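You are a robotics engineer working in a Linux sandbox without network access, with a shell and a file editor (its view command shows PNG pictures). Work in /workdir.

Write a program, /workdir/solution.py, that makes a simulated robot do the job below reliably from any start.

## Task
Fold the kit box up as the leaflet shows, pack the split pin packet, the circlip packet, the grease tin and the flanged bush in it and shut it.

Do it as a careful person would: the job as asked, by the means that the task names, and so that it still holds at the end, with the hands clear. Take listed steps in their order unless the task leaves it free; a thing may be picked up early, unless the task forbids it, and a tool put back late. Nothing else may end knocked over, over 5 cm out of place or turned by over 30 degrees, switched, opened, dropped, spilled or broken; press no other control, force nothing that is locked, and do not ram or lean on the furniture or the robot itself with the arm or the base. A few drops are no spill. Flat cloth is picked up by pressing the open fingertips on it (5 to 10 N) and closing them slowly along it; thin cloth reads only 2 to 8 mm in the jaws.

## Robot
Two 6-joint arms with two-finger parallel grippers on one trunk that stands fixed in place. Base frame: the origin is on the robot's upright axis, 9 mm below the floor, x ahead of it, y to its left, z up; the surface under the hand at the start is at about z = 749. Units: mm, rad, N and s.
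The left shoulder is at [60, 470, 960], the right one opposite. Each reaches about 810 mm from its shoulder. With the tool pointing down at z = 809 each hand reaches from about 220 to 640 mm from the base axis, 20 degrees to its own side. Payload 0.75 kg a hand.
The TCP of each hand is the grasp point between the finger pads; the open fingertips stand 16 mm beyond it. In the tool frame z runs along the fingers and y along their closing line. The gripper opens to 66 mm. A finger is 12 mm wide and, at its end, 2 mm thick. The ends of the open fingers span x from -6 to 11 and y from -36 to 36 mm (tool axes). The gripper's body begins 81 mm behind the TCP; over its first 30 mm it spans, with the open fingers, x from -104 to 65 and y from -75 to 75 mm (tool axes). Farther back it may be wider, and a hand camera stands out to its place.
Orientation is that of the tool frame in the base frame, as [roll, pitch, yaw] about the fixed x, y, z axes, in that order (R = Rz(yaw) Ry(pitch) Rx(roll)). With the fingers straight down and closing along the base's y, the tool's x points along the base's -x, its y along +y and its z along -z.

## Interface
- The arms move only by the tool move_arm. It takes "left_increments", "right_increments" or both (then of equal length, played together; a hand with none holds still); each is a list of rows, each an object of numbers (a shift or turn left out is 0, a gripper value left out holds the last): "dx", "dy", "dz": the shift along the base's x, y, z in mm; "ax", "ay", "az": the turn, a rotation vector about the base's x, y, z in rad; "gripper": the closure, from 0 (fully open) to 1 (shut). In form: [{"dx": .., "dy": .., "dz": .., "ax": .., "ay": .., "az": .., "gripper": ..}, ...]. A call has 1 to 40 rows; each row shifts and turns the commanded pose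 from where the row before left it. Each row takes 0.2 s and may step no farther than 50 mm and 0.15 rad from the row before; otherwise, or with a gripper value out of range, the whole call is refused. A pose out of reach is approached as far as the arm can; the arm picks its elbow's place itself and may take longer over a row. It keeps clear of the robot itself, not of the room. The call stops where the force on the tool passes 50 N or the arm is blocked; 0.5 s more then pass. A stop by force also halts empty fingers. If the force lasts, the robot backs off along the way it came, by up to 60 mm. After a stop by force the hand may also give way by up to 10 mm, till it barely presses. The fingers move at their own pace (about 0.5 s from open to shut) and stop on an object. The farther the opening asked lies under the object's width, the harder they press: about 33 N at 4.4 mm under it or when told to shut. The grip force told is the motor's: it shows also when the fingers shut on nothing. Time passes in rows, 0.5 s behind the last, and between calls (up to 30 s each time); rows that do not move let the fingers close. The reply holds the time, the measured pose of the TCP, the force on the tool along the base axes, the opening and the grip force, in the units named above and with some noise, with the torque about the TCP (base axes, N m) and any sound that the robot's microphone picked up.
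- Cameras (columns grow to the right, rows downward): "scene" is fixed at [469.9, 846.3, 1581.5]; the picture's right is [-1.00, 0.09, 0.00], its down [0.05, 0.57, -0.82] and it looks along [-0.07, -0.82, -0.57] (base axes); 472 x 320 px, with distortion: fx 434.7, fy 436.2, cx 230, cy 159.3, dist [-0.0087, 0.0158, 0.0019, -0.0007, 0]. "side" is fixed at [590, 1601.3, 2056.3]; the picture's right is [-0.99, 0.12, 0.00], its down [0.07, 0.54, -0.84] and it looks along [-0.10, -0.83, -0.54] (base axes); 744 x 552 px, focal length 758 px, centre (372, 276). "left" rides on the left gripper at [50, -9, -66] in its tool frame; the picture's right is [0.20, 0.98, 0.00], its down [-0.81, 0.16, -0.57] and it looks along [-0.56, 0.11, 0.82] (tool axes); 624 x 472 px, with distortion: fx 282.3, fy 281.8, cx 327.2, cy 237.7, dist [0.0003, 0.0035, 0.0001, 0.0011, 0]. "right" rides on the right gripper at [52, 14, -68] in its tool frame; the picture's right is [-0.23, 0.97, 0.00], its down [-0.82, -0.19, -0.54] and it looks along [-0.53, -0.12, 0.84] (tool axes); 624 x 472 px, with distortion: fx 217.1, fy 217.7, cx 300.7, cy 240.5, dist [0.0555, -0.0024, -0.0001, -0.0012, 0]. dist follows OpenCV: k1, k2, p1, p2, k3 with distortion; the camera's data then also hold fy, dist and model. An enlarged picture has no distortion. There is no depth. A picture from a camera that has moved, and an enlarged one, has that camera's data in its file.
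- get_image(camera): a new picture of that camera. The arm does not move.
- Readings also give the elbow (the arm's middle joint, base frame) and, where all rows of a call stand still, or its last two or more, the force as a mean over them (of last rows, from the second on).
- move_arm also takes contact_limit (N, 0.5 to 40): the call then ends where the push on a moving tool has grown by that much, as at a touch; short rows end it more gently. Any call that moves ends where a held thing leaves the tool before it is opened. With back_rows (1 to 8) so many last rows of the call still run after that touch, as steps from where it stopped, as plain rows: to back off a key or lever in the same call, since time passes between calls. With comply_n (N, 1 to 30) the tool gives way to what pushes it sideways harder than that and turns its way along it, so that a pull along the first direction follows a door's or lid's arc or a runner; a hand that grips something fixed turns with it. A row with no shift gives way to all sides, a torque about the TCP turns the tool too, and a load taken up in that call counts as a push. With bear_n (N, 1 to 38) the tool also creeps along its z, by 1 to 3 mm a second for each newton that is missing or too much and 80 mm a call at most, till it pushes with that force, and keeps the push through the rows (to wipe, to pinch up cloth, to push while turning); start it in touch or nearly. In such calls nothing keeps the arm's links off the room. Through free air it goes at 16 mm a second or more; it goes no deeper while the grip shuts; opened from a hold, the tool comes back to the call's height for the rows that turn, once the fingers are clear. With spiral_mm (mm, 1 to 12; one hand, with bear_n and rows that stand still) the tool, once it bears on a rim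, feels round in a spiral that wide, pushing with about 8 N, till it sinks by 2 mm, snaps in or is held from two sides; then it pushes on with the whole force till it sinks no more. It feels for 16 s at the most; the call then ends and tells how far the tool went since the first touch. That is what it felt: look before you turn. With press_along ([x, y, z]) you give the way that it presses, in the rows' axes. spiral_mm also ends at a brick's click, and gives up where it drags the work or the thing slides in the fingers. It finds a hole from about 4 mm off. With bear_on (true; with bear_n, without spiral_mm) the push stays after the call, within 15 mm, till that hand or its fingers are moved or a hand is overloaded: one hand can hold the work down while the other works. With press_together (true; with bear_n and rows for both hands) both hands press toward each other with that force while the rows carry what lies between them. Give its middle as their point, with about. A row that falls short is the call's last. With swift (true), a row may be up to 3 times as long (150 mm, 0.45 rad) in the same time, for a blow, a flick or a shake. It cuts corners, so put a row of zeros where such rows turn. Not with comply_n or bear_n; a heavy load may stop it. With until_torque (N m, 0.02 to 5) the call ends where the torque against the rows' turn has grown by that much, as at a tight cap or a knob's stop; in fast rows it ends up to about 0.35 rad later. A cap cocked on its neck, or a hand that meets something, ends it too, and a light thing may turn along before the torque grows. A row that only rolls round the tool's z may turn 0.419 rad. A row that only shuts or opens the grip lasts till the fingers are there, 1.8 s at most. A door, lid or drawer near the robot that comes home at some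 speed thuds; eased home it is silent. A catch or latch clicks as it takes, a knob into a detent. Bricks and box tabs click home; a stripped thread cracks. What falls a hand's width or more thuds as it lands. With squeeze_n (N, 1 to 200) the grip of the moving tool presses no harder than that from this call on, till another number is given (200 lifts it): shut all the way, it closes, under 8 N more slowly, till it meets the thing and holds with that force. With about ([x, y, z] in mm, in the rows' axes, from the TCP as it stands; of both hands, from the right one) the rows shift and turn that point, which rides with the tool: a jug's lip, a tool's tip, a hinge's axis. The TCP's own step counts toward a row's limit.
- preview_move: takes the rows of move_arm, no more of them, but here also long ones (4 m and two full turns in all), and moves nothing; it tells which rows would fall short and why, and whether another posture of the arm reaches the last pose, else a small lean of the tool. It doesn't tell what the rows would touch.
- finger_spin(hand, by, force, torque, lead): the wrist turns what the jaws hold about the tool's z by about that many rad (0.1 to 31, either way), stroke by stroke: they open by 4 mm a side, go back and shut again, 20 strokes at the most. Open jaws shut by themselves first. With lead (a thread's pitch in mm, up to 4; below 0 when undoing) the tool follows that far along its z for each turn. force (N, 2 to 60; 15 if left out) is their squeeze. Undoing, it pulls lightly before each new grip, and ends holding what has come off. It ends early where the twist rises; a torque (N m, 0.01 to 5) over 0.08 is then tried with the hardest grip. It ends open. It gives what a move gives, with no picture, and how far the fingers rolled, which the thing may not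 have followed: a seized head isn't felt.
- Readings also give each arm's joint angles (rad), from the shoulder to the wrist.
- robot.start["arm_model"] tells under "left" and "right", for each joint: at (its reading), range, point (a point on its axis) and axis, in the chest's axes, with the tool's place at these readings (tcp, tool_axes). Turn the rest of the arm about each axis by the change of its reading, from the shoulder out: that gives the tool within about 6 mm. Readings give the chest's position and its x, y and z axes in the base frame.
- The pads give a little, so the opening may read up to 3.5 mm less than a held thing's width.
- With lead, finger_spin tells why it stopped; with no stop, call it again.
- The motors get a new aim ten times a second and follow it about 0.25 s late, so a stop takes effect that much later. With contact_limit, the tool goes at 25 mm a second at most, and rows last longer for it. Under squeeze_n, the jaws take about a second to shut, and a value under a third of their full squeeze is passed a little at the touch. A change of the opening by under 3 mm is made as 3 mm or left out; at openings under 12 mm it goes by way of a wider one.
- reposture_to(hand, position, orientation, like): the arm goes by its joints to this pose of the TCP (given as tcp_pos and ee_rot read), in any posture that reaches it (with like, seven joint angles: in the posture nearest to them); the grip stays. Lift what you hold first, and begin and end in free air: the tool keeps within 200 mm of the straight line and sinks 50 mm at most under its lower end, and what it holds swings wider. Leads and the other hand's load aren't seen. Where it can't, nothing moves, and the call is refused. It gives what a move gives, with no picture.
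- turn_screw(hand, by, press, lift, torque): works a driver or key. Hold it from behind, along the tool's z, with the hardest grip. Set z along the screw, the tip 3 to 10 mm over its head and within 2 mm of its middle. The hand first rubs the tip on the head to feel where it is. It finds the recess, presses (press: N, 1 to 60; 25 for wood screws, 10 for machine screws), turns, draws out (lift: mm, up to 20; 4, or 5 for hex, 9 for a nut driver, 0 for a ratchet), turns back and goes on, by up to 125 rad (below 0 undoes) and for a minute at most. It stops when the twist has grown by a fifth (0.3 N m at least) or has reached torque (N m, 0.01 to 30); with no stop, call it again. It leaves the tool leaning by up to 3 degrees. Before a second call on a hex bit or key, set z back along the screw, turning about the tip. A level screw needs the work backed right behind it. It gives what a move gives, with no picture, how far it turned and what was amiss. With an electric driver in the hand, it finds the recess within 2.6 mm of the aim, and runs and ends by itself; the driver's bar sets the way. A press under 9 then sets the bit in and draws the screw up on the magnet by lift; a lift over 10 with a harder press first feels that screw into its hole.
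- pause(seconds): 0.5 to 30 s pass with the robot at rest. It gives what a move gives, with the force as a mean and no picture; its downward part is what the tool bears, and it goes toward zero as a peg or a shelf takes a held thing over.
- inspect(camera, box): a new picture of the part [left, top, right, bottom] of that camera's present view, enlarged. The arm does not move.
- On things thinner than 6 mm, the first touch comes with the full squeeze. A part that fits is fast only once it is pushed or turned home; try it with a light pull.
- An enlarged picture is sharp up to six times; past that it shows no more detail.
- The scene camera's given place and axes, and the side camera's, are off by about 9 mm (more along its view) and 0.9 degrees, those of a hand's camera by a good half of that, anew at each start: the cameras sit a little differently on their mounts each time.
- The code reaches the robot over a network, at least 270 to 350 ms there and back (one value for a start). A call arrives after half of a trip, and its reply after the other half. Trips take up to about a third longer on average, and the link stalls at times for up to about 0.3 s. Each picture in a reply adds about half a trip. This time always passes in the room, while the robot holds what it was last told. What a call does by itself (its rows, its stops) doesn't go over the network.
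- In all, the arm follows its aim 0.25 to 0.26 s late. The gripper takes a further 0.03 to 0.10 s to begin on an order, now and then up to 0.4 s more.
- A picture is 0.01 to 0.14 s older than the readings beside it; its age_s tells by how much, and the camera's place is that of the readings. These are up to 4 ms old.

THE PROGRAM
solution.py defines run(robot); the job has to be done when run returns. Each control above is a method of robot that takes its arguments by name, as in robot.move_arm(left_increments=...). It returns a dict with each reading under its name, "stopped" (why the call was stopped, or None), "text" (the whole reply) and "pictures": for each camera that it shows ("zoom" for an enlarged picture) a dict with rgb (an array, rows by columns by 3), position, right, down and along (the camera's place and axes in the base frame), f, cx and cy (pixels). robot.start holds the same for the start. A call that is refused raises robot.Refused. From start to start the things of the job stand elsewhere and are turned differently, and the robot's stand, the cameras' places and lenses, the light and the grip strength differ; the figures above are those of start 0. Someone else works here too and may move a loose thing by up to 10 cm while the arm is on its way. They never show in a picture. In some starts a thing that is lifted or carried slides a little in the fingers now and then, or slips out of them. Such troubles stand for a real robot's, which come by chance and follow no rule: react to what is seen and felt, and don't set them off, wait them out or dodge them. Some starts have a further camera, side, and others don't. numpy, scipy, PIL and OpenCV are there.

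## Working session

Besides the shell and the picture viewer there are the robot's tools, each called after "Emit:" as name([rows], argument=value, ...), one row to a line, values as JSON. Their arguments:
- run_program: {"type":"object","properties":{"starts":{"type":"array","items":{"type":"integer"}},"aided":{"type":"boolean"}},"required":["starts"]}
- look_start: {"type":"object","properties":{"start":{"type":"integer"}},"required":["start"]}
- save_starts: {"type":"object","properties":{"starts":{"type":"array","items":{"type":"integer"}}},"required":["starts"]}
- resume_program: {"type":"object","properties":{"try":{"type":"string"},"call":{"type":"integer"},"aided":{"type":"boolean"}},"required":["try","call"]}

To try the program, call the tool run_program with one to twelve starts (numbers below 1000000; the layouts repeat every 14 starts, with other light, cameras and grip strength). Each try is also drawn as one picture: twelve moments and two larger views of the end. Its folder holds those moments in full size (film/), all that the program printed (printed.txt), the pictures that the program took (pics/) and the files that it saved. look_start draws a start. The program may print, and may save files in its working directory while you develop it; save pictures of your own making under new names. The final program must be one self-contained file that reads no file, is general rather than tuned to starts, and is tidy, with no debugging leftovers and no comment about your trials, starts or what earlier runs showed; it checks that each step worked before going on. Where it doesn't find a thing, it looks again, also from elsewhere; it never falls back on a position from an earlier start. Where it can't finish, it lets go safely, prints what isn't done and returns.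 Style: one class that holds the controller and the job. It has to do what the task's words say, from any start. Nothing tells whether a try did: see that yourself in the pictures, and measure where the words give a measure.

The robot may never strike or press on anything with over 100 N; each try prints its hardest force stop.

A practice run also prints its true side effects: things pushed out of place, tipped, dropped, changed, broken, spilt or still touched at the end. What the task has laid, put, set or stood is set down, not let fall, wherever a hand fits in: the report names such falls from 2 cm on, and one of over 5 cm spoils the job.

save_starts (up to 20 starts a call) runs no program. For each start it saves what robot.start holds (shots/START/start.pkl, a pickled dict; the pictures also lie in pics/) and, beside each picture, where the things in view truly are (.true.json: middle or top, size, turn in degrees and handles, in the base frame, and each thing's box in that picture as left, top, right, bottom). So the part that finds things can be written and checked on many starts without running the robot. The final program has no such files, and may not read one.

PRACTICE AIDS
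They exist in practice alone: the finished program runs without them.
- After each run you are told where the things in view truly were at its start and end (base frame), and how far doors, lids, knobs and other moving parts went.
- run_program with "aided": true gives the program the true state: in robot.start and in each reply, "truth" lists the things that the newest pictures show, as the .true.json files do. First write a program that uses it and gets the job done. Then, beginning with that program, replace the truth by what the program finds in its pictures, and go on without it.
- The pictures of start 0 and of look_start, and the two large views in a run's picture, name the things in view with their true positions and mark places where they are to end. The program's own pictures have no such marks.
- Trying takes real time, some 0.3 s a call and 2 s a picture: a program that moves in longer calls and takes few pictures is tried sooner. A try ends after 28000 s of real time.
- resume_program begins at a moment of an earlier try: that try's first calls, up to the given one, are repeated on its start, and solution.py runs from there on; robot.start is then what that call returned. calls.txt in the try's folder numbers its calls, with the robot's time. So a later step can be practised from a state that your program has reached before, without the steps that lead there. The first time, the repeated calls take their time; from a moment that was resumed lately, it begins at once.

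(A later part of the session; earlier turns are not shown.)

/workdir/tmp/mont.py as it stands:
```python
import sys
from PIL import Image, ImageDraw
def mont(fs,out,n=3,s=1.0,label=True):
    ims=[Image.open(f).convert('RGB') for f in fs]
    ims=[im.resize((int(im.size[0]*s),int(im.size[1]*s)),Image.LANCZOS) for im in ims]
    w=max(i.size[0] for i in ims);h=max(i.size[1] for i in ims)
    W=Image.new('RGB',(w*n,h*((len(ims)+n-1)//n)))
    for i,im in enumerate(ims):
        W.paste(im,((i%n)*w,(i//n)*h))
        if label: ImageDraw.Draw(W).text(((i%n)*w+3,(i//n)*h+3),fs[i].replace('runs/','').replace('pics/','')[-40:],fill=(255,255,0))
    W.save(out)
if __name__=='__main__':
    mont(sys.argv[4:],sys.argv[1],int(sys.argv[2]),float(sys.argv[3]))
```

View /workdir/tmp/m.png

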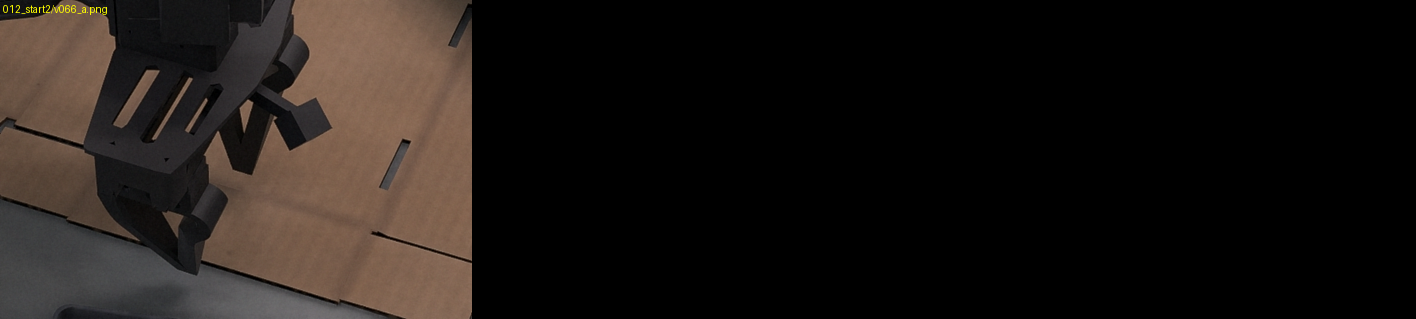

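```bash
cd /workdir && cat dev/core.py
```

```text
import itertools

import cv2
import numpy as np
from scipy.ndimage import map_coordinates
from scipy.optimize import least_squares
from scipy.spatial.transform import Rotation

inv, norm, rad, deg = np.linalg.inv, np.linalg.norm, np.radians, np.degrees
EX, EY, EZ = np.eye(3)


def rx(a):
    c, s = np.cos(a), np.sin(a)
    return np.array([[1, 0, 0], [0, c, -s], [0, s, c]])


def ry(a):
    c, s = np.cos(a), np.sin(a)
    return np.array([[c, 0, s], [0, 1, 0], [-s, 0, c]])


def rz(a):
    c, s = np.cos(a), np.sin(a)
    return np.array([[c, -s, 0], [s, c, 0], [0, 0, 1]])


def turn(vector):
    return cv2.Rodrigues(np.array(vector, float))[0]


def turn_of(matrix):
    return Rotation.from_matrix(matrix).as_rotvec()


def pose(rotation=None, place=(0, 0, 0)):
    frame = np.eye(4)
    frame[:3, 3] = place
    if rotation is not None:
        frame[:3, :3] = rotation
    return frame


def put(frame, points):
    return np.asarray(points, float) @ frame[:3, :3].T + frame[:3, 3]


def unit(vector):
    vector = np.asarray(vector, float)
    return vector / np.maximum(norm(vector, axis=-1, keepdims=True), 1e-9)


def blend(first, second, share):
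    swing = turn(share * turn_of(second[:3, :3] @ first[:3, :3].T))
    return pose(swing @ first[:3, :3], first[:3, 3] + share * (second[:3, 3] - first[:3, 3]))


def sample(image, pixels):
    return map_coordinates(image, [pixels[..., 1], pixels[..., 0]], order=1, mode='constant')


# The arms. Joint angles are mirrored for the left arm so that both share one model.
HANDS = {'left': -1, 'right': 1}
OTHER = {'left': 'right', 'right': 'left'}
UPPER_ARM, FOREARM, HAND = np.array([59.55, 0, 300]), 300.0, 199.8
LOW = np.array([-3.05, -1.81, 0.25, -3.05, -1.83, -3.05])
HIGH = np.array([3.05, 1.22, 3.10, 3.05, 2.19, 3.05])
GIVE = np.array([18, 4, 4, 40, 15, 40]) * 1e-3      # rad per N m
TIP = pose(place=(4.2, 0, 16))                         # the fingertips in the tool frame
OPEN = 66.0

# The blank, in its own frame: x to the right, y toward the lid, z up from the bench.
# Each panel: its parent, a point on its crease, the crease's axis and its outline.
CARD = 3.0


def both_halves(half):
    return half + [(-x, y) for x, y in reversed(half)]


PANELS = {
    'floor': (None, None, None, both_halves([(101.5, -71.5), (101.5, 71.5)])),
    'front': ('floor', (0, -71.5), -EX, both_halves([(103, -120.7), (103, -77.5), (101.5, -71.5)])),
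    'top': ('front', (0, -120.7), -EX, both_halves([(99, -127.7), (99, -120.7)])),
    'inner': ('top', (0, -127.7), -EX, both_halves(
        [(39, -174.8), (41, -177.7), (71, -177.7), (73, -174.8), (96.4, -174.8), (99, -127.7)])),
    'back': ('floor', (0, 71.5), EX, both_halves([(101.3, 71.5), (101.3, 120.7)])),
    'lid': ('back', (0, 120.7), EX, both_halves([(97, 120.7), (97, 254.2)])),
    'flap': ('lid', (0, 254.2), EX, both_halves([(92.4, 254.2), (80.3, 294.3)])),
}
for _s in (1, -1):
    for _name, _parent, _point, _axis, _outline in (
            ('side', 'floor', (101.5, 0), -_s * EY,
             [(101.5, -68.2), (150.7, -68.2), (150.7, 68.2), (101.5, 68.2)]),
            ('front ear', ('side', _s), (126.7, -68.2), -EX,
             [(104.5, -128.4), (138.8, -128.4), (148.7, -108.3), (148.7, -68.2), (104.5, -68.2)]),
            ('back ear', ('side', _s), (126.7, 68.2), EX,
             [(104.5, 68.2), (148.7, 68.2), (148.7, 104.3), (138.8, 124.5), (104.5, 124.5)]),
            ('wing', 'lid', (97, 187), -_s * EY,
             [(97, 126.8), (104.2, 128), (113.4, 133.7), (122.6, 144.1), (130.6, 157.1),
              (137.8, 171.3), (137.8, 231.2), (97, 247.3)])):
        PANELS[_name, _s] = (_parent, (_s * _point[0], _point[1]), _axis,
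                             [(_s * x, y) for x, y in _outline][::_s])
CREASES = [name for name in PANELS if name != 'floor']


class Core:
    """Controller."""
    squeeze = 200

    def __init__(self, robot):
        self.robot = robot
        self.now = robot.start
        chest = np.array(robot.start['chest position'])
        self.shoulder = {h: chest + robot.start['arm_model'][h]['point'][1] for h in HANDS}
        self.zero = {h: np.zeros(6) for h in HANDS}          # true joint angles less the readings
        self.mount = {}                                      # each hand camera in its tool frame
        self.aim = {h: self.reading(h) for h in HANDS}       # the commanded pose, as summed up here
        self.drift = {h: np.zeros(6) for h in HANDS}         # the way each joint last moved
        self.push = {h: np.zeros(3) for h in HANDS}
        self.width = {h: self.now[h + '_gripper_width'] for h in HANDS}
        self.goal = {h: self.joints(h) for h in HANDS}
        self.lag, self.lag_spread = {}, {}
        for hand in HANDS:
            self.lag[hand] = np.r_[0, 0, 8, 0, 0, 0, 2.5, 2, 6, 1.5, 3, 4, 2, 4, 2, 1.4, np.zeros(6)]
            spread = np.r_[3, 3, 4, 15, 15, 8, .5, .5, 5, 1, 2, 2, 1, 2, 1, .4, np.ones(6)]
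            self.lag_spread[hand] = np.diag(spread ** 2)
            self.mount[hand] = inv(self.reading(hand)) @ self.lens_pose(robot.start['pictures'][hand])
        self.fixed = {name: self.lens_pose(shot) for name, shot in robot.start['pictures'].items()
                      if name not in HANDS}
        self.lens = {name: {k: v for k, v in shot.items() if k != 'rgb'}
                     for name, shot in robot.start['pictures'].items()}
        self.box = None
        self.fold = dict.fromkeys(CREASES, 0.0)

    # ------------------------------------------------------------------ kinematics

    def chain(self, hand, q):
        """The joints' axes, a point on each axis, and the tool frame."""
        waist = rz(q[0])
        elbow = self.shoulder[hand] + waist @ ry(q[1]) @ UPPER_ARM
        fore = waist @ ry(q[1] + q[2]) @ rz(q[3])
        wrist = elbow + FOREARM * fore[:, 2]
        tool = fore @ ry(q[4]) @ rz(q[5])
        axes = np.array([EZ, waist[:, 1], waist[:, 1], fore[:, 2], fore[:, 1], tool[:, 2]])
        points = np.array([self.shoulder[hand]] * 2 + [elbow] + [wrist] * 3)
        return axes, points, pose(tool, wrist + HAND * tool[:, 2])

    def solve(self, hand, tool, near):
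        """The joint angles nearest to `near` for a tool frame; out of reach, the stretched arm."""
        wrist = tool[:3, 3] - HAND * tool[:3, 2] - self.shoulder[hand]
        upper, crank = norm(UPPER_ARM), np.arctan2(UPPER_ARM[0], UPPER_ARM[2])
        bend = np.arccos(np.clip((wrist @ wrist - upper ** 2 - FOREARM ** 2) / (2 * upper * FOREARM), -1, 1))
        lean = (np.arctan2(np.hypot(*wrist[:2]), wrist[2])
                - np.arctan2(FOREARM * np.sin(bend), upper + FOREARM * np.cos(bend)))
        waist = np.arctan2(wrist[1], wrist[0])
        m = (rz(waist) @ ry(lean + bend)).T @ tool[:3, :3]
        q = np.array([waist, lean - crank, bend + crank, np.arctan2(m[1, 2], m[0, 2]),
                      np.arccos(np.clip(m[2, 2], -1, 1)), np.arctan2(m[2, 1], -m[2, 0])])
        if near is None:
            return q
        flipped = q + [0, 0, 0, np.pi, -2 * q[4], np.pi]
        options = [near + (x - near + np.pi) % (2 * np.pi) - np.pi for x in (q, flipped)]
        return min(options, key=lambda x: np.abs(x - near).sum())

    def reading(self, hand):
        return pose(Rotation.from_euler('xyz', self.now[hand + '_ee_rot']).as_matrix(),
                    self.now[hand + '_tcp_pos'])

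    def joints(self, hand):
        s = HANDS[hand]
        told = np.delete(self.now[hand + '_joint angles'], 2) * [s, 1, 1, s, 1, s]
        tool = self.reading(hand)
        axes, points, model = self.chain(hand, told)
        miss = np.r_[(tool[:3, 3] - model[:3, 3]) / .1, turn_of(tool[:3, :3] @ model[:3, :3].T) / 1e-3]
        slope = np.r_[np.cross(axes, model[:3, 3] - points).T / .1, axes.T / 1e-3]
        return told + np.linalg.solve(slope.T @ slope + np.eye(6) / 7e-4 ** 2, slope.T @ miss)

    def tip_at(self, hand, q):
        return self.chain(hand, q + self.zero[hand])[2] @ TIP

    def joints_for(self, hand, tip, near):
        zero = self.zero[hand]
        return self.solve(hand, tip @ inv(TIP), None if near is None else near + zero) - zero

    def tip(self, hand):
        """Where the fingertips truly are."""
        return self.tip_at(hand, self.joints(hand))

    def wanted(self, hand):
        """Where the fingertips were last sent."""
        return self.tip_at(hand, self.goal[hand])

    # ------------------------------------------------------------------ motion

    def lag_terms(self, hand, q, drift, relief=0):
        """Maps the lag model (aim offset, sag, friction, local rest) to each joint's lag in rad."""
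        axes, points, tool = self.chain(hand, q)
        weights = ((1, .79, .27 * points[1] + .73 * points[2]), (2, .73, .37 * points[2] + .63 * points[3]),
                   (5, .96, put(tool, (-15, 0, -106))))
        load = np.zeros(6)
        for last, mass, place in weights:
            load[:last + 1] += (np.cross(place - points, -9.81e-3 * mass * EZ) * axes).sum(1)[:last + 1]
        slope = np.r_[np.cross(axes, tool[:3, 3] - points).T * 1e-3, axes.T * .2]
        offset = np.linalg.solve(slope.T @ slope + 1e-4 * np.eye(6), slope.T) * [1, 1, 1, .2, .2, .2]
        return 1e-3 * np.c_[offset, np.diag(load)[:, [1, 2, 4]], -np.diag(drift),
                            -np.eye(6)[1] * drift * np.abs(load - relief), np.eye(6)]

    def learn_lag(self, hand, travel):
        """Kalman update of the lag model from an arm at rest in free air."""
        q = self.joints(hand)
        terms = self.lag_terms(hand, q, self.drift[hand])
        axes, points, tool = self.chain(hand, q)
        slope = np.r_[np.cross(axes, tool[:3, 3] - points).T / .6, axes.T / 4e-3]
        miss = slope @ (q - self.solve(hand, self.aim[hand], q) - terms @ self.lag[hand])
        terms = slope @ terms
        spread = self.lag_spread[hand]
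        spread[-6:, -6:] += np.diag([1, 2, 3, 2, 2, 2]) ** 2 * min(1, .1 + 3 * travel)
        gain = spread @ terms.T @ inv(terms @ spread @ terms.T + np.eye(6))
        self.lag[hand] = self.lag[hand] + gain @ miss
        self.lag_spread[hand] = spread - gain @ terms @ spread

    def row(self, hand, q, push, width):
        """The rows that bring the joints to q, with the fingertips pushing as asked."""
        self.drift[hand] = np.clip(self.drift[hand] + (q - self.goal[hand]) / 8e-4, -1, 1)
        self.goal[hand], self.push[hand], self.width[hand] = q, push, width
        axes, points, tool = self.chain(hand, q)
        torque = np.cross(axes, (tool @ TIP)[:3, 3] - points) @ push * 1e-3
        order = q - self.lag_terms(hand, q, self.drift[hand], torque) @ self.lag[hand] + GIVE * torque
        aim, last = self.chain(hand, order)[2], self.aim[hand]
        self.aim[hand] = aim
        step = np.r_[aim[:3, 3] - last[:3, 3], turn_of(aim[:3, :3] @ last[:3, :3].T)]
        row = dict(zip(('dx', 'dy', 'dz', 'ax', 'ay', 'az'), step.tolist()))
        return dict(row, gripper=float(np.clip(1 - width / OPEN, 0, 1)))

    def play(self, tracks, free=True):
        """Plays one list of (joints, push, width) for each hand, a row for each entry."""
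        before = dict(self.goal)
        length = max(map(len, tracks.values()))
        calls = -(-length // 40)
        for part in np.array_split(np.arange(length), calls):
            rows = {hand + '_increments': [self.row(hand, *track[min(k, len(track) - 1)]) for k in part]
                    for hand, track in tracks.items()}
            self.now = self.robot.move_arm(**rows, squeeze_n=self.squeeze)
            faults = [f'{key}: {text}' for key, text in self.now.items() if 'out of reach' in key]
            if self.now['stopped'] or faults:
                for hand in tracks:
                    self.resume(hand)
                raise RuntimeError(f"a move fell short ({self.now['stopped'] or faults[0]})")
        for hand in tracks:
            if free and not self.push[hand].any():
                self.learn_lag(hand, np.abs(self.goal[hand] - before[hand]).max())

    def resume(self, hand):
        """After a stop the commanded pose is unknown: take it up again from the readings."""
        self.goal[hand], self.aim[hand] = self.joints(hand), self.reading(hand)
        self.push[hand] = np.zeros(3)
        self.lag[hand][:6] = 0
        self.lag_spread[hand][:6, :6] += np.diag([15, 15, 15, 40, 40, 40]) ** 2

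    def track(self, hand, tips, speed, push=None, width=None):
        """Rows through the fingertip poses, eased in and out; push and width change on the way."""
        tips = [self.wanted(hand)] + list(tips)
        cost = [max(norm(b[:3, 3] - a[:3, 3]) / speed,
                    norm(turn_of(b[:3, :3] @ a[:3, :3].T)) / min(.5, speed / 60), 1e-3)
                for a, b in zip(tips, tips[1:])]
        marks = np.r_[0, np.cumsum(cost)]
        count = int(np.ceil(marks[-1] / .2)) + 2
        pace = np.minimum(1, np.minimum(np.arange(1, count + 1) / 2, np.arange(count, 0, -1) / 3))
< truncated lines 281-299 >
...within:
                break
            goal, self.goal[hand] = self.goal[hand], self.joints(hand)
            self.play({hand: [(goal, self.push[hand], self.width[hand])]})

    def swing(self, hand, q, width=None):
        """Goes through free air by the joints."""
        start = self.goal[hand]
        tips = [self.tip_at(hand, start + share * (q - start)) for share in np.linspace(0, 1, 13)[1:]]
        self.move(hand, *tips, speed=170, width=width)

    # ------------------------------------------------------------------ cameras

    @staticmethod
    def lens_pose(shot):
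        u, _, v = np.linalg.svd(np.c_[shot['right'], shot['down'], shot['along']])
        return pose(u @ v, shot['position'])

    @staticmethod
    def pixels(shot, points):
        """Projects points given in the camera's frame."""
        depth = np.maximum(points[..., 2], 1e-3)
        x, y = points[..., 0] / depth, points[..., 1] / depth
        k = shot.get('dist', np.zeros(5))
        r = np.minimum(x * x + y * y, 3.5)
        gain = 1 + r * (k[0] + r * (k[1] + r * k[4]))
        a, b = np.clip(x, -2, 2), np.clip(y, -2, 2)
        u = x * gain + 2 * k[2] * a * b + k[3] * (r + 2 * a * a)
        v = y * gain + 2 * k[3] * a * b + k[2] * (r + 2 * b * b)
        return np.stack([shot['f'] * u + shot['cx'], shot.get('fy', shot['f']) * v + shot['cy']], -1)

    def hulls(self, hand, q, width):
        """The arm as convex lumps, each given by its corners."""
        _, points, tool = self.chain(hand, q + self.zero[hand])
        lumps = []
        for s in (1, -1):
            sections = ((16, (-2, 10), (0, 2)), (-32, (-18, 21), (3, 22)),
                        (-50, (-25, 29), (5, 26)), (-62, (-25, 27), (5, 26)), (-80, (-20, 15), (5, 26)))
            lumps.append(put(tool, [(x, s * (width / 2 + y), z) for z, xs, ys in sections for x in xs for y in ys]))
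        for spans in (((-38, 32), (-75, 75), (-112, -81)), ((-106, -30), (-25, 25), (-135, -84)),
                      ((-32, 32), (-38, 38), (-225, -110)), ((36, 68), (-32, 32), (-92, -56))):
            lumps.append(put(tool, list(itertools.product(*spans))))
        ball = 34 * np.r_[np.eye(3), -np.eye(3), unit(list(itertools.product((1, -1), repeat=3)))]
        return lumps + [np.r_[points[k] + ball, points[k + 1] + ball] for k in (1, 2)]

    def shoot(self, camera, about=None, radius=200):
        """A picture with its true camera pose and a mask of what the arms leave in sight."""
        if about is None:
            shot = dict(self.robot.get_image(camera=camera)['pictures'][camera])
        else:
            lens = self.lens[camera]
            centre = put(inv(self.fixed[camera]), about)
            middle, reach = self.pixels(lens, centre), lens['f'] * radius / centre[2] * np.array([1.25, .85])
            size = 2 * np.array([lens['cx'], lens['cy']])
            frame = np.r_[np.clip(middle - reach, 0, size - 40), np.clip(middle + reach, 30, size - 10)]
            shot = dict(self.robot.inspect(camera=camera, box=[int(v) for v in frame])['pictures']['zoom'])
        shot['name'] = camera
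        if camera in HANDS:
            shot['q'] = self.joints(camera)
            shot['pose'] = self.chain(camera, shot['q'] + self.zero[camera])[2] @ self.mount[camera]
        else:
            shot['pose'] = self.fixed[camera]
        image = shot['rgb'].astype('f4')
        shot['tan'] = cv2.GaussianBlur(image[..., 0] - image[..., 2], (0, 0), .8)
        shot['hue'] = cv2.GaussianBlur(shot['tan'] / (image.sum(2) + 60), (0, 0), 1.5)
        hidden = np.zeros(image.shape[:2], 'u1')
        for hand in HANDS:
            lumps = self.hulls(hand, self.joints(hand), self.now[hand + '_gripper_width'])
            for lump in lumps[:2] if hand == camera else lumps:
                lump = put(inv(shot['pose']), lump)
                if lump[:, 2].max() > 20:
                    lump[:, 2] = np.maximum(lump[:, 2], 3)
                    corners = np.clip(self.pixels(shot, lump), -2e4, 2e4).astype('i4')
                    cv2.fillConvexPoly(hidden, cv2.convexHull(corners), 1)
        hidden[[0, -1]] = hidden[:, [0, -1]] = 1
        shot['free'] = 1 - cv2.dilate(hidden, np.ones((9, 9))).astype('f4')
        return shot

    # ------------------------------------------------------------------ the card in pictures

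    @staticmethod
    def frames(fold):
        """Takes each panel from the flat blank to its folded place."""
        frames = {'floor': np.eye(4)}
        for name in CREASES:
            parent, point, axis, _ = PANELS[name]
            swing, point = turn(axis * rad(fold[name])), np.array([*point, CARD / 2])
            frames[name] = frames[parent] @ pose(swing, point - swing @ point)
        return frames

    @staticmethod
    def hits(frames, eye, points):
        """How far along each ray from the eye (1 at its point) the card is first met."""
        first = np.full(len(points), np.inf)
        for name, frame in frames.items():
            back = inv(frame)
            start = put(back, eye)
            rays = put(back, points) - start
            share = ((CARD if start[2] > 0 else 0) - start[2]) / np.where(np.abs(rays[:, 2]) < 1e-9, 1e-9, rays[:, 2])
            spots = start[:2] + share[:, None] * rays[:, :2]
            ring = cv2.convexHull(np.array(PANELS[name][3], 'f4'))[:, 0]
            sides, offsets = np.roll(ring, -1, 0) - ring, spots[:, None] - ring
            inside = (sides[:, 0] * offsets[..., 1] - sides[:, 1] * offsets[..., 0] > -.5 * norm(sides, axis=1)).all(1)
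            first = np.where(inside & (share > 0), np.minimum(first, share), first)
        return first

    def rims(self, shot, box, fold, step=5):
        """Points where a face of the card should be seen to end: panel, flat point, way out."""
        frames, eye = self.frames(fold), put(inv(box), shot['pose'][:3, 3])
        owner, flat, outward, cut = [], [], [], []
        for index, (name, panel) in enumerate(PANELS.items()):
            seen_from = put(inv(frames[name]), eye)
            creases = [p for key, p in PANELS.items() if p[0] == name or key == name != 'floor']
            ring = np.c_[panel[3], np.full(len(panel[3]), CARD if seen_from[2] > 0 else 0)]
            for a, b in zip(ring, np.roll(ring, -1, 0)):
                length, way, sight = norm(b - a), unit(b - a), unit(seen_from - (a + b) / 2)
                if length < 8 or abs(sight[2]) < .15:
                    continue
                out = np.cross(way, EZ)
                creased = any(abs(p[2] @ way) > .99 and abs((a[:2] - p[1]) @ out[:2]) < 1 for p in creases)
                for along in np.linspace(2.5, length - 2.5, int(length / step) + 1):
                    owner.append(index)
                    flat.append(a + along * way)
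                    outward.append(out)
                    cut.append(not creased and CARD * (sight @ out) * shot['f'] > 1.5 * norm(seen_from - a))
        owner, flat, outward, cut = map(np.array, (owner, flat, outward, cut))
        points = self.folded(frames, owner, flat)
        far = norm(points - eye, axis=1)
        clear = self.hits(frames, eye, self.folded(frames, owner, flat - 2 * outward)) > 1 - 2 / far
        clear &= self.hits(frames, eye, points) > 1 - 2 / far
        alone = np.all([np.isinf(self.hits(frames, eye, self.folded(frames, owner, flat + d * outward)))
                        for d in (3, 7)], 0)
        local = put(inv(shot['pose']) @ box, points)
        keep = clear & (cut | alone) & (local[:, 2] > .55 * norm(local[:, :2], axis=1))
        return owner[keep], flat[keep], outward[keep]

    @staticmethod
    def folded(frames, owner, flat):
        stack = np.array([frames[name] for name in PANELS])[owner]
        return np.einsum('nij,nj->ni', stack[:, :3, :3], flat) + stack[:, :3, 3]

    def match(self, shot, box, fold, reach):
        """Looks across each expected rim, `reach` pixels either way, for the end of the card's colour."""
        owner, flat, outward = self.rims(shot, box, fold)
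        frames, view = self.frames(fold), inv(shot['pose']) @ box
        spot, ahead, beyond = (self.pixels(shot, put(view, self.folded(frames, owner, flat + d)))
                               for d in (0, np.cross(outward, EZ), outward))
        across = unit((ahead - spot)[:, ::-1] * [1, -1])
        across *= np.sign((across * (beyond - spot)).sum(1))[:, None]
        steps = np.arange(-reach - 1, reach + 1.1, .5)
        line = spot[:, None] + across[:, None] * steps[:, None]
        tan = sample(shot['tan'], line)
        fall = (tan[:, :-2] - tan[:, 2:]) * (sample(shot['free'], line)[:, 1:-1] > .99)
        peak = (fall * (1 - .5 * (steps[1:-1] / (reach + 1)) ** 2))[:, 1:-1].argmax(1) + 1
        a, b, c = (fall[np.arange(len(spot)), peak + k] for k in (-1, 0, 1))
        shift = steps[peak + 1] + np.clip(.25 * (a - c) / np.minimum(a - 2 * b + c, -1e-6), -.5, .5)
        sought = sample(shot['free'], spot) > .99
        found = sought & (b > 3) & (b >= a) & (b >= c)
        return dict(owner=owner[found], flat=flat[found], across=across[found], sought=owner[sought],
                    spot=(spot + across * shift[:, None])[found])

    def misses(self, shot, found, view, frames):
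        """How many pixels each matched rim lies from where a model puts it."""
        model = self.pixels(shot, put(view, self.folded(frames, found['owner'], found['flat'])))
        return ((model - found['spot']) * found['across']).sum(1)

    def align(self, shot, slack):
        """The camera's pose from the flat blank, starting up to `slack` rad off."""
        _, flat, outward = self.rims(shot, self.box, self.fold, step=8)
        view, frames = inv(shot['pose']) @ self.box, self.frames(self.fold)
        grid = np.arange(-slack, slack + 1e-6, 4 / shot['f'])
        swings = Rotation.from_rotvec(list(itertools.product(grid, grid, np.linspace(-.6, .6, 5) * slack))).as_matrix()
        inner, outer = (self.pixels(shot, put(view, flat + d * outward) @ swings.transpose(0, 2, 1)) for d in (-4, 4))
        score = (np.clip(sample(shot['hue'], inner) - sample(shot['hue'], outer), -.06, .06)
                 * sample(shot['free'], inner) * sample(shot['free'], outer)).sum(1)
        shot['pose'] = shot['pose'] @ pose(swings[score.argmax()].T)
        for reach in (10, 5, 3, 2):
            found, start = self.match(shot, self.box, self.fold, reach), shot['pose']

            def moved(x):
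                return start @ pose(turn(x[:3] / 200), x[3:])
            fit = least_squares(lambda x: np.r_[self.misses(shot, found, inv(moved(x)) @ self.box, frames), x * .03],
                                np.zeros(6), loss='cauchy', f_scale=reach / 5)
            shot['pose'] = moved(fit.x)
        shot['weight'] = np.linalg.cholesky(inv(.4 * inv(fit.jac.T @ fit.jac + 1e-4 * np.eye(6)) + .1 * np.eye(6))).T
        good = (np.abs(fit.fun[:-6]) < .8).sum()
        return good > 50 and good > .6 * len(found['sought'])

    # ------------------------------------------------------------------ calibration

    def park(self, hand):
        """Lifts the hand and draws it back to its own side."""
        self.swing(hand, np.array([.3 * HANDS[hand] - .25 * (hand == 'left'), -.2, 1.85, 0, 1.45, 0]))

    def viewpoints(self, hand, count):
        """Postures that look at the blank and between them pin down the joints' zero errors."""
        random, middle = np.random.default_rng(0), put(self.box, (0, 40, 0))
        heading = np.arctan2(*(middle - self.shoulder[hand])[1::-1])
        options = []
        for _ in range(4000):
            lean = turn((random.uniform(-.7, .7), random.uniform(-.9, .35), 0))
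            tool = rz(heading) @ lean @ rz(random.uniform(-1.7, 1.7)) @ ry(np.pi)
            sight = tool @ self.mount[hand][:3, :3] @ unit((0, -.35, 1))
            place = middle - sight * random.uniform(200, 340) - tool @ self.mount[hand][:3, 3]
            q = self.solve(hand, pose(tool, place), None)
            wrist = place - HAND * tool[:, 2]
            if (q[2] > .55 and .45 < q[4] < 2 and abs(q[3]) < 1.3 and abs(q[5]) < 2 and sight[2] < -.6
                    and place[2] > middle[2] + 110 and min(place[0], wrist[0]) > 260
                    and put(inv(self.box), wrist)[1] < 200):
                axes, points, frame = self.chain(hand, q)
                eye = put(frame, self.mount[hand][:3, 3])
                axes, points = np.r_[axes, tool.T, [EZ]], np.r_[points, [eye] * 3, [middle]]
                slope = np.c_[np.r_[np.cross(axes, eye - points).T, 200 * axes.T] * .03,
                              np.r_[np.c_[tool, np.eye(3)], np.zeros((3, 6))] * 5]
                options.append((q, slope.T @ slope))
                if len(options) == 150:
                    break
        known, chosen = np.eye(16), []
        for _ in range(min(count, len(options))):
            q, gain = options.pop(int(np.argmax([np.linalg.slogdet(known + gain)[1] for _, gain in options])))
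            known = known + gain
            chosen.append(q)
        return sorted(chosen, key=lambda q: q[5])

    def calibrate(self):
        """Finds the joints' zero errors, the cameras' seats and the blank's pose in one fit."""
        told, rough, views = dict(self.mount), self.box, []
        spread = np.r_[np.tile([.03, .015, .02, .05, .05, .05, .008, .008, .008, 4, 4, 4], 2), .1, 30, 30, 20]

        def unpack(x):
            x = x * spread
            for k, hand in enumerate(HANDS):
                own = x[12 * k:12 * k + 12]
                self.zero[hand], self.mount[hand] = own[:6], told[hand] @ pose(turn(own[6:9]), own[9:])
            self.box = rough @ pose(rz(x[24]), x[25:])

        def errors(x):
            unpack(x)
            parts = [x]
            for hand, q, seen, weight in views:
                gap = inv(self.box @ seen) @ self.chain(hand, q + self.zero[hand])[2] @ self.mount[hand]
                parts.append(weight @ np.r_[200 * turn_of(gap[:3, :3]), gap[:3, 3]])
            return np.concatenate(parts)

        x = np.zeros(len(spread))
        for hand in ('right', 'left'):
            for q in self.viewpoints(hand, 9):
                self.swing(hand, q, width=OPEN)
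                self.now = self.robot.pause(seconds=.5)
                shot = self.shoot(hand)
                if self.align(shot, .14 if sum(view[0] == hand for view in views) < 4 else .05):
                    views.append((hand, shot['q'], inv(self.box) @ shot['pose'], shot['weight']))
                    x = least_squares(errors, x, loss='soft_l1', f_scale=2, max_nfev=15).x
                    unpack(x)
            self.park(hand)
        rest = errors(x)[len(x):].reshape(-1, 6)
        print('calibration', len(views), np.round(norm(rest, axis=1), 1))
        for camera in self.fixed:
            shot = self.shoot(camera, put(self.box, (0, 50, 0)), 240)
            if self.align(shot, .04):
                self.fixed[camera] = shot['pose']
            else:
                print('no fit', camera)
```

```bash
cd /workdir && cat dev/dbg.py && cat solution.py && cat v.sh && cat tmp/exp1.py
```

```text
"""Development helpers: state snapshots for resume_program, truth printing."""
import pickle,numpy as np,cv2,os,glob
from core import *
np.set_printoptions(suppress=True,linewidth=200,precision=1)
NAMES={'front wall':'front','wall top':'top','inner wall':'inner','back wall':'back','lid':'lid','lid flap':'flap'}
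for w,s in HANDS.items():
    NAMES.update({w+' side':('side',s),w+' front ear':('front ear',s),w+' back ear':('back ear',s),w+' lid wing':('wing',s)})
def short(k): return k if isinstance(k,str) else 'LR'[k[1]>0]+''.join(w[0] for w in k[0].split())
class Spy:
    def __init__(s,robot): s.r=robot;s.start=robot.start;s.Refused=robot.Refused;s.n=0;s.last=robot.start;s.trace=[]
    def __getattr__(s,name):
        def f(**k):
            s.n+=1;s.last=getattr(s.r,name)(**k)
            s.trace.append((s.n,name,{a:b for a,b in s.last.items() if a!='pictures'}))
            for a in s.last:
                if any(w in a for w in('sound','hear','micro')): print('  SOUND',s.n,s.last[a])
            return s.last
        return f
class Dbg:
    def truth(s): return {t['name']:t for t in s.robot.last.get('truth',[])}
    def true_fold(s): return {NAMES[n[8:]]:t['now'] for n,t in s.truth().items() if n[8:] in NAMES}
    def true_box(s):
        b=s.truth().get('kit box');return None if b is None else pose(rz(rad(b['yaw'])),np.array(b['centre'])-[0,0,1.5])
    def tell(s,tag,*hands):
        o=f'[{s.robot.n}] {tag}:';b=s.truth().get('kit box')
        if b: d=inv(s.box)@s.true_box();o+=' box%s y%.0f t%s'%(d[:3,3].round().astype(int),deg(np.arctan2(d[1,0],d[0,0])),b['tilt'])
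        o+=' '+' '.join(f'{short(k)}={v:.0f}' for k,v in sorted(s.true_fold().items(),key=lambda x:short(x[0])) if abs(v)>1)
        for h in hands: o+=f" | {h[0]} {put(inv(s.box),s.tip(h)[:3,3])} e{s.box[:3,:3].T@(s.tip(h)-s.wanted(h))[:3,3]} F{(s.box[:3,:3].T@s.now[h+'_force']).round().astype(int)} w{s.now[h+'_gripper_width']:.0f}"
        print(' '.join(o.split()),flush=True)
    def mark(s,name):
        pickle.dump(({k:v for k,v in s.__dict__.items() if k!='robot'},s.robot.n),open(f'state_{name}.pkl','wb'));print('MARK',name,s.robot.n,flush=True)
    @classmethod
    def restore(cls,robot,run,name):
        s=cls.__new__(cls);d,n=pickle.load(open(f'/workdir/runs/{run}/state_{name}.pkl','rb'));s.__dict__.update(d);s.robot=Spy(robot);s.robot.n=n;return s
    def snap(s,tag,cam='scene',at=(0,0,30),r=130):
        sh=s.shoot(cam) if cam in HANDS else s.shoot(cam,put(s.box,at),r);cv2.imwrite(f'v{s.robot.n:03d}_{tag}.png',sh['rgb'][...,::-1]);return sh
    def at(s,p,z=(0,0,-1),y=(1,0,0)):
        z=unit(z);x=unit(np.cross(y,z));return s.box@pose(np.c_[x,np.cross(z,x),z],p)
    def to(s,h,T,width=None):
        q=s.joints_for(h,T,None);print('  q',h,np.round(q,2).tolist());s.swing(h,q,width)
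    def play(s,tracks,free=True):
        super().play(tracks,free)
        with open('lag.pkl','ab') as f:
            for h in tracks:
                q=s.joints(h);ax,pt,T=s.chain(h,q);J=np.cross(ax,(T@TIP)[:3,3]-pt)*1e-3
                pickle.dump(dict(n=s.robot.n,h=h,q=q,e=q-s.solve(h,s.aim[h],q)-s.lag_terms(h,q,0*q)@s.lag[h],d=s.drift[h].copy(),t=J@s.now[h+'_force'],p=s.push[h]),f)
    def upright(s,h,p,bend=.6):
        P=put(s.box,p);d=s.box[:3,:3].T@unit((s.shoulder[h]-P)*[1,1,0])
        for a in range(0,80,3):
            z=lean(a,d)
            if s.joints_for(h,s.at(p,z,np.cross(d,EZ)),None)[2]>bend: return z,np.cross(d,EZ)
def guarded(f):
    def run(robot):
        try: f(robot)
        except Exception as e:
            import traceback;print('ERROR',repr(e),[(x.name,x.lineno) for x in traceback.extract_tb(e.__traceback__)][1:])
    return run
def lean(a,d=(1,0,0)): return -np.cos(rad(a))*EZ-np.sin(rad(a))*unit(d)
import sys;sys.path[:0]=['/workdir/dev']
from dbg import *
class X(Dbg,Core): pass
@guarded
def run(robot):
    s=X.restore(robot,'007_start2','cal');R,L='right','left'
    Y=(-1,0,0)
    def span(a,w,z=3.5): return s.at((-95-w/2*np.cos(rad(a)),0,z+w/2*np.sin(rad(a))),lean(a),Y)
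    s.to(R,span(-3,66,60),66);s.move(R,span(-3,66,10),speed=40);s.settle(R);s.snap('a','scene',(-100,0,20),90)
    s.move(R,span(-3,66),speed=10,push=(0,0,-3));s.tell('down',R)
    s.squeeze=5;s.move(R,span(-3,56),speed=10,width=50);s.tell('sq',R)
    for a in (10,30,50):
        s.move(R,span(a-10,56),span(a,55),speed=15);s.tell(a,R)
    s.snap('b','scene',(-100,0,20),90)
    s.move(R,span(50,66,6),speed=15,width=66,push=(0,0,0),free=False);s.tell('open',R)
    s.move(R,span(30,66,70));s.tell('up',R);s.snap('c','scene',(-100,0,20),90);s.mark('b')
    s.squeeze=15
    def grip(a,r): return s.at((-101.5-r*np.cos(rad(a)),0,1.5+r*np.sin(rad(a))),lean(a-90),Y)
#!/bin/bash
# montage of the newest run's v*.png (or given dir / glob): v.sh [n] [scale] [dir] [glob]
d=${3:-$(ls -d runs/* | sort | tail -1)}
python3 tmp/mont.py tmp/m.png ${1:-3} ${2:-1} $d/${4:-v*.png}
import sys;sys.path[:0]=['/workdir/dev']
from dbg import *
class X(Dbg,Core): pass
@guarded
def run(robot):
    s=X.restore(robot,'007_start2','cal');R,L='right','left'
    Y=(-1,0,0);off=inv(s.true_box())@s.box
    s.to(R,s.at((0,40,70),y=Y),66);s.move(R,s.at((0,40,10),y=Y),speed=50)
    s.move(R,s.at((0,40,3),y=Y),speed=15,push=(0,0,-4));s.tell('press',R)
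    s.box=s.box@pose(rz(rad(12)),(-20,80,0))
    s.move(R,s.at((0,40,3),y=Y),speed=30);s.tell('slid',R)
    s.move(R,s.at((0,40,90),y=Y),push=(0,0,0));s.box=s.true_box()@off
    s.move(R,s.at((130,0,90),lean(10),Y));s.snap('a',R)
    zl,yl=s.upright(L,(-30,0,3));print(zl)
    s.to(L,s.at((-30,0,90),zl,yl),66);s.move(L,s.at((-30,0,10),zl,yl),speed=50);s.settle(L);s.tell('above',L)
    s.move(L,s.at((-30,0,5),zl,yl),speed=15,push=(0,0,-12));s.tell('press',L)
    def tip(a,r,t=10): return s.at((101.5+r*np.cos(rad(a)),0,1.5+r*np.sin(rad(a))),lean(t),Y)
    s.move(R,tip(40,75),width=0);s.move(R,tip(7,58),speed=40);s.settle(R);s.snap('b',L);s.tell('by',R);s.mark('held')
    s.move(R,tip(0,58),speed=10,push=(0,0,-1));s.tell('down',R)
    s.move(R,tip(0,50),speed=10);s.tell('in',R)
    s.move(R,tip(0,45),speed=10);s.tell('in',R)
    for a in (10,20,40):
        s.move(R,tip(a,45),speed=15,push=(0,0,0),free=False);s.tell(a,R)
    s.snap('c',L)
    s.move(R,tip(40,60),speed=15);s.tell('off',R)
    s.mark('b')
```

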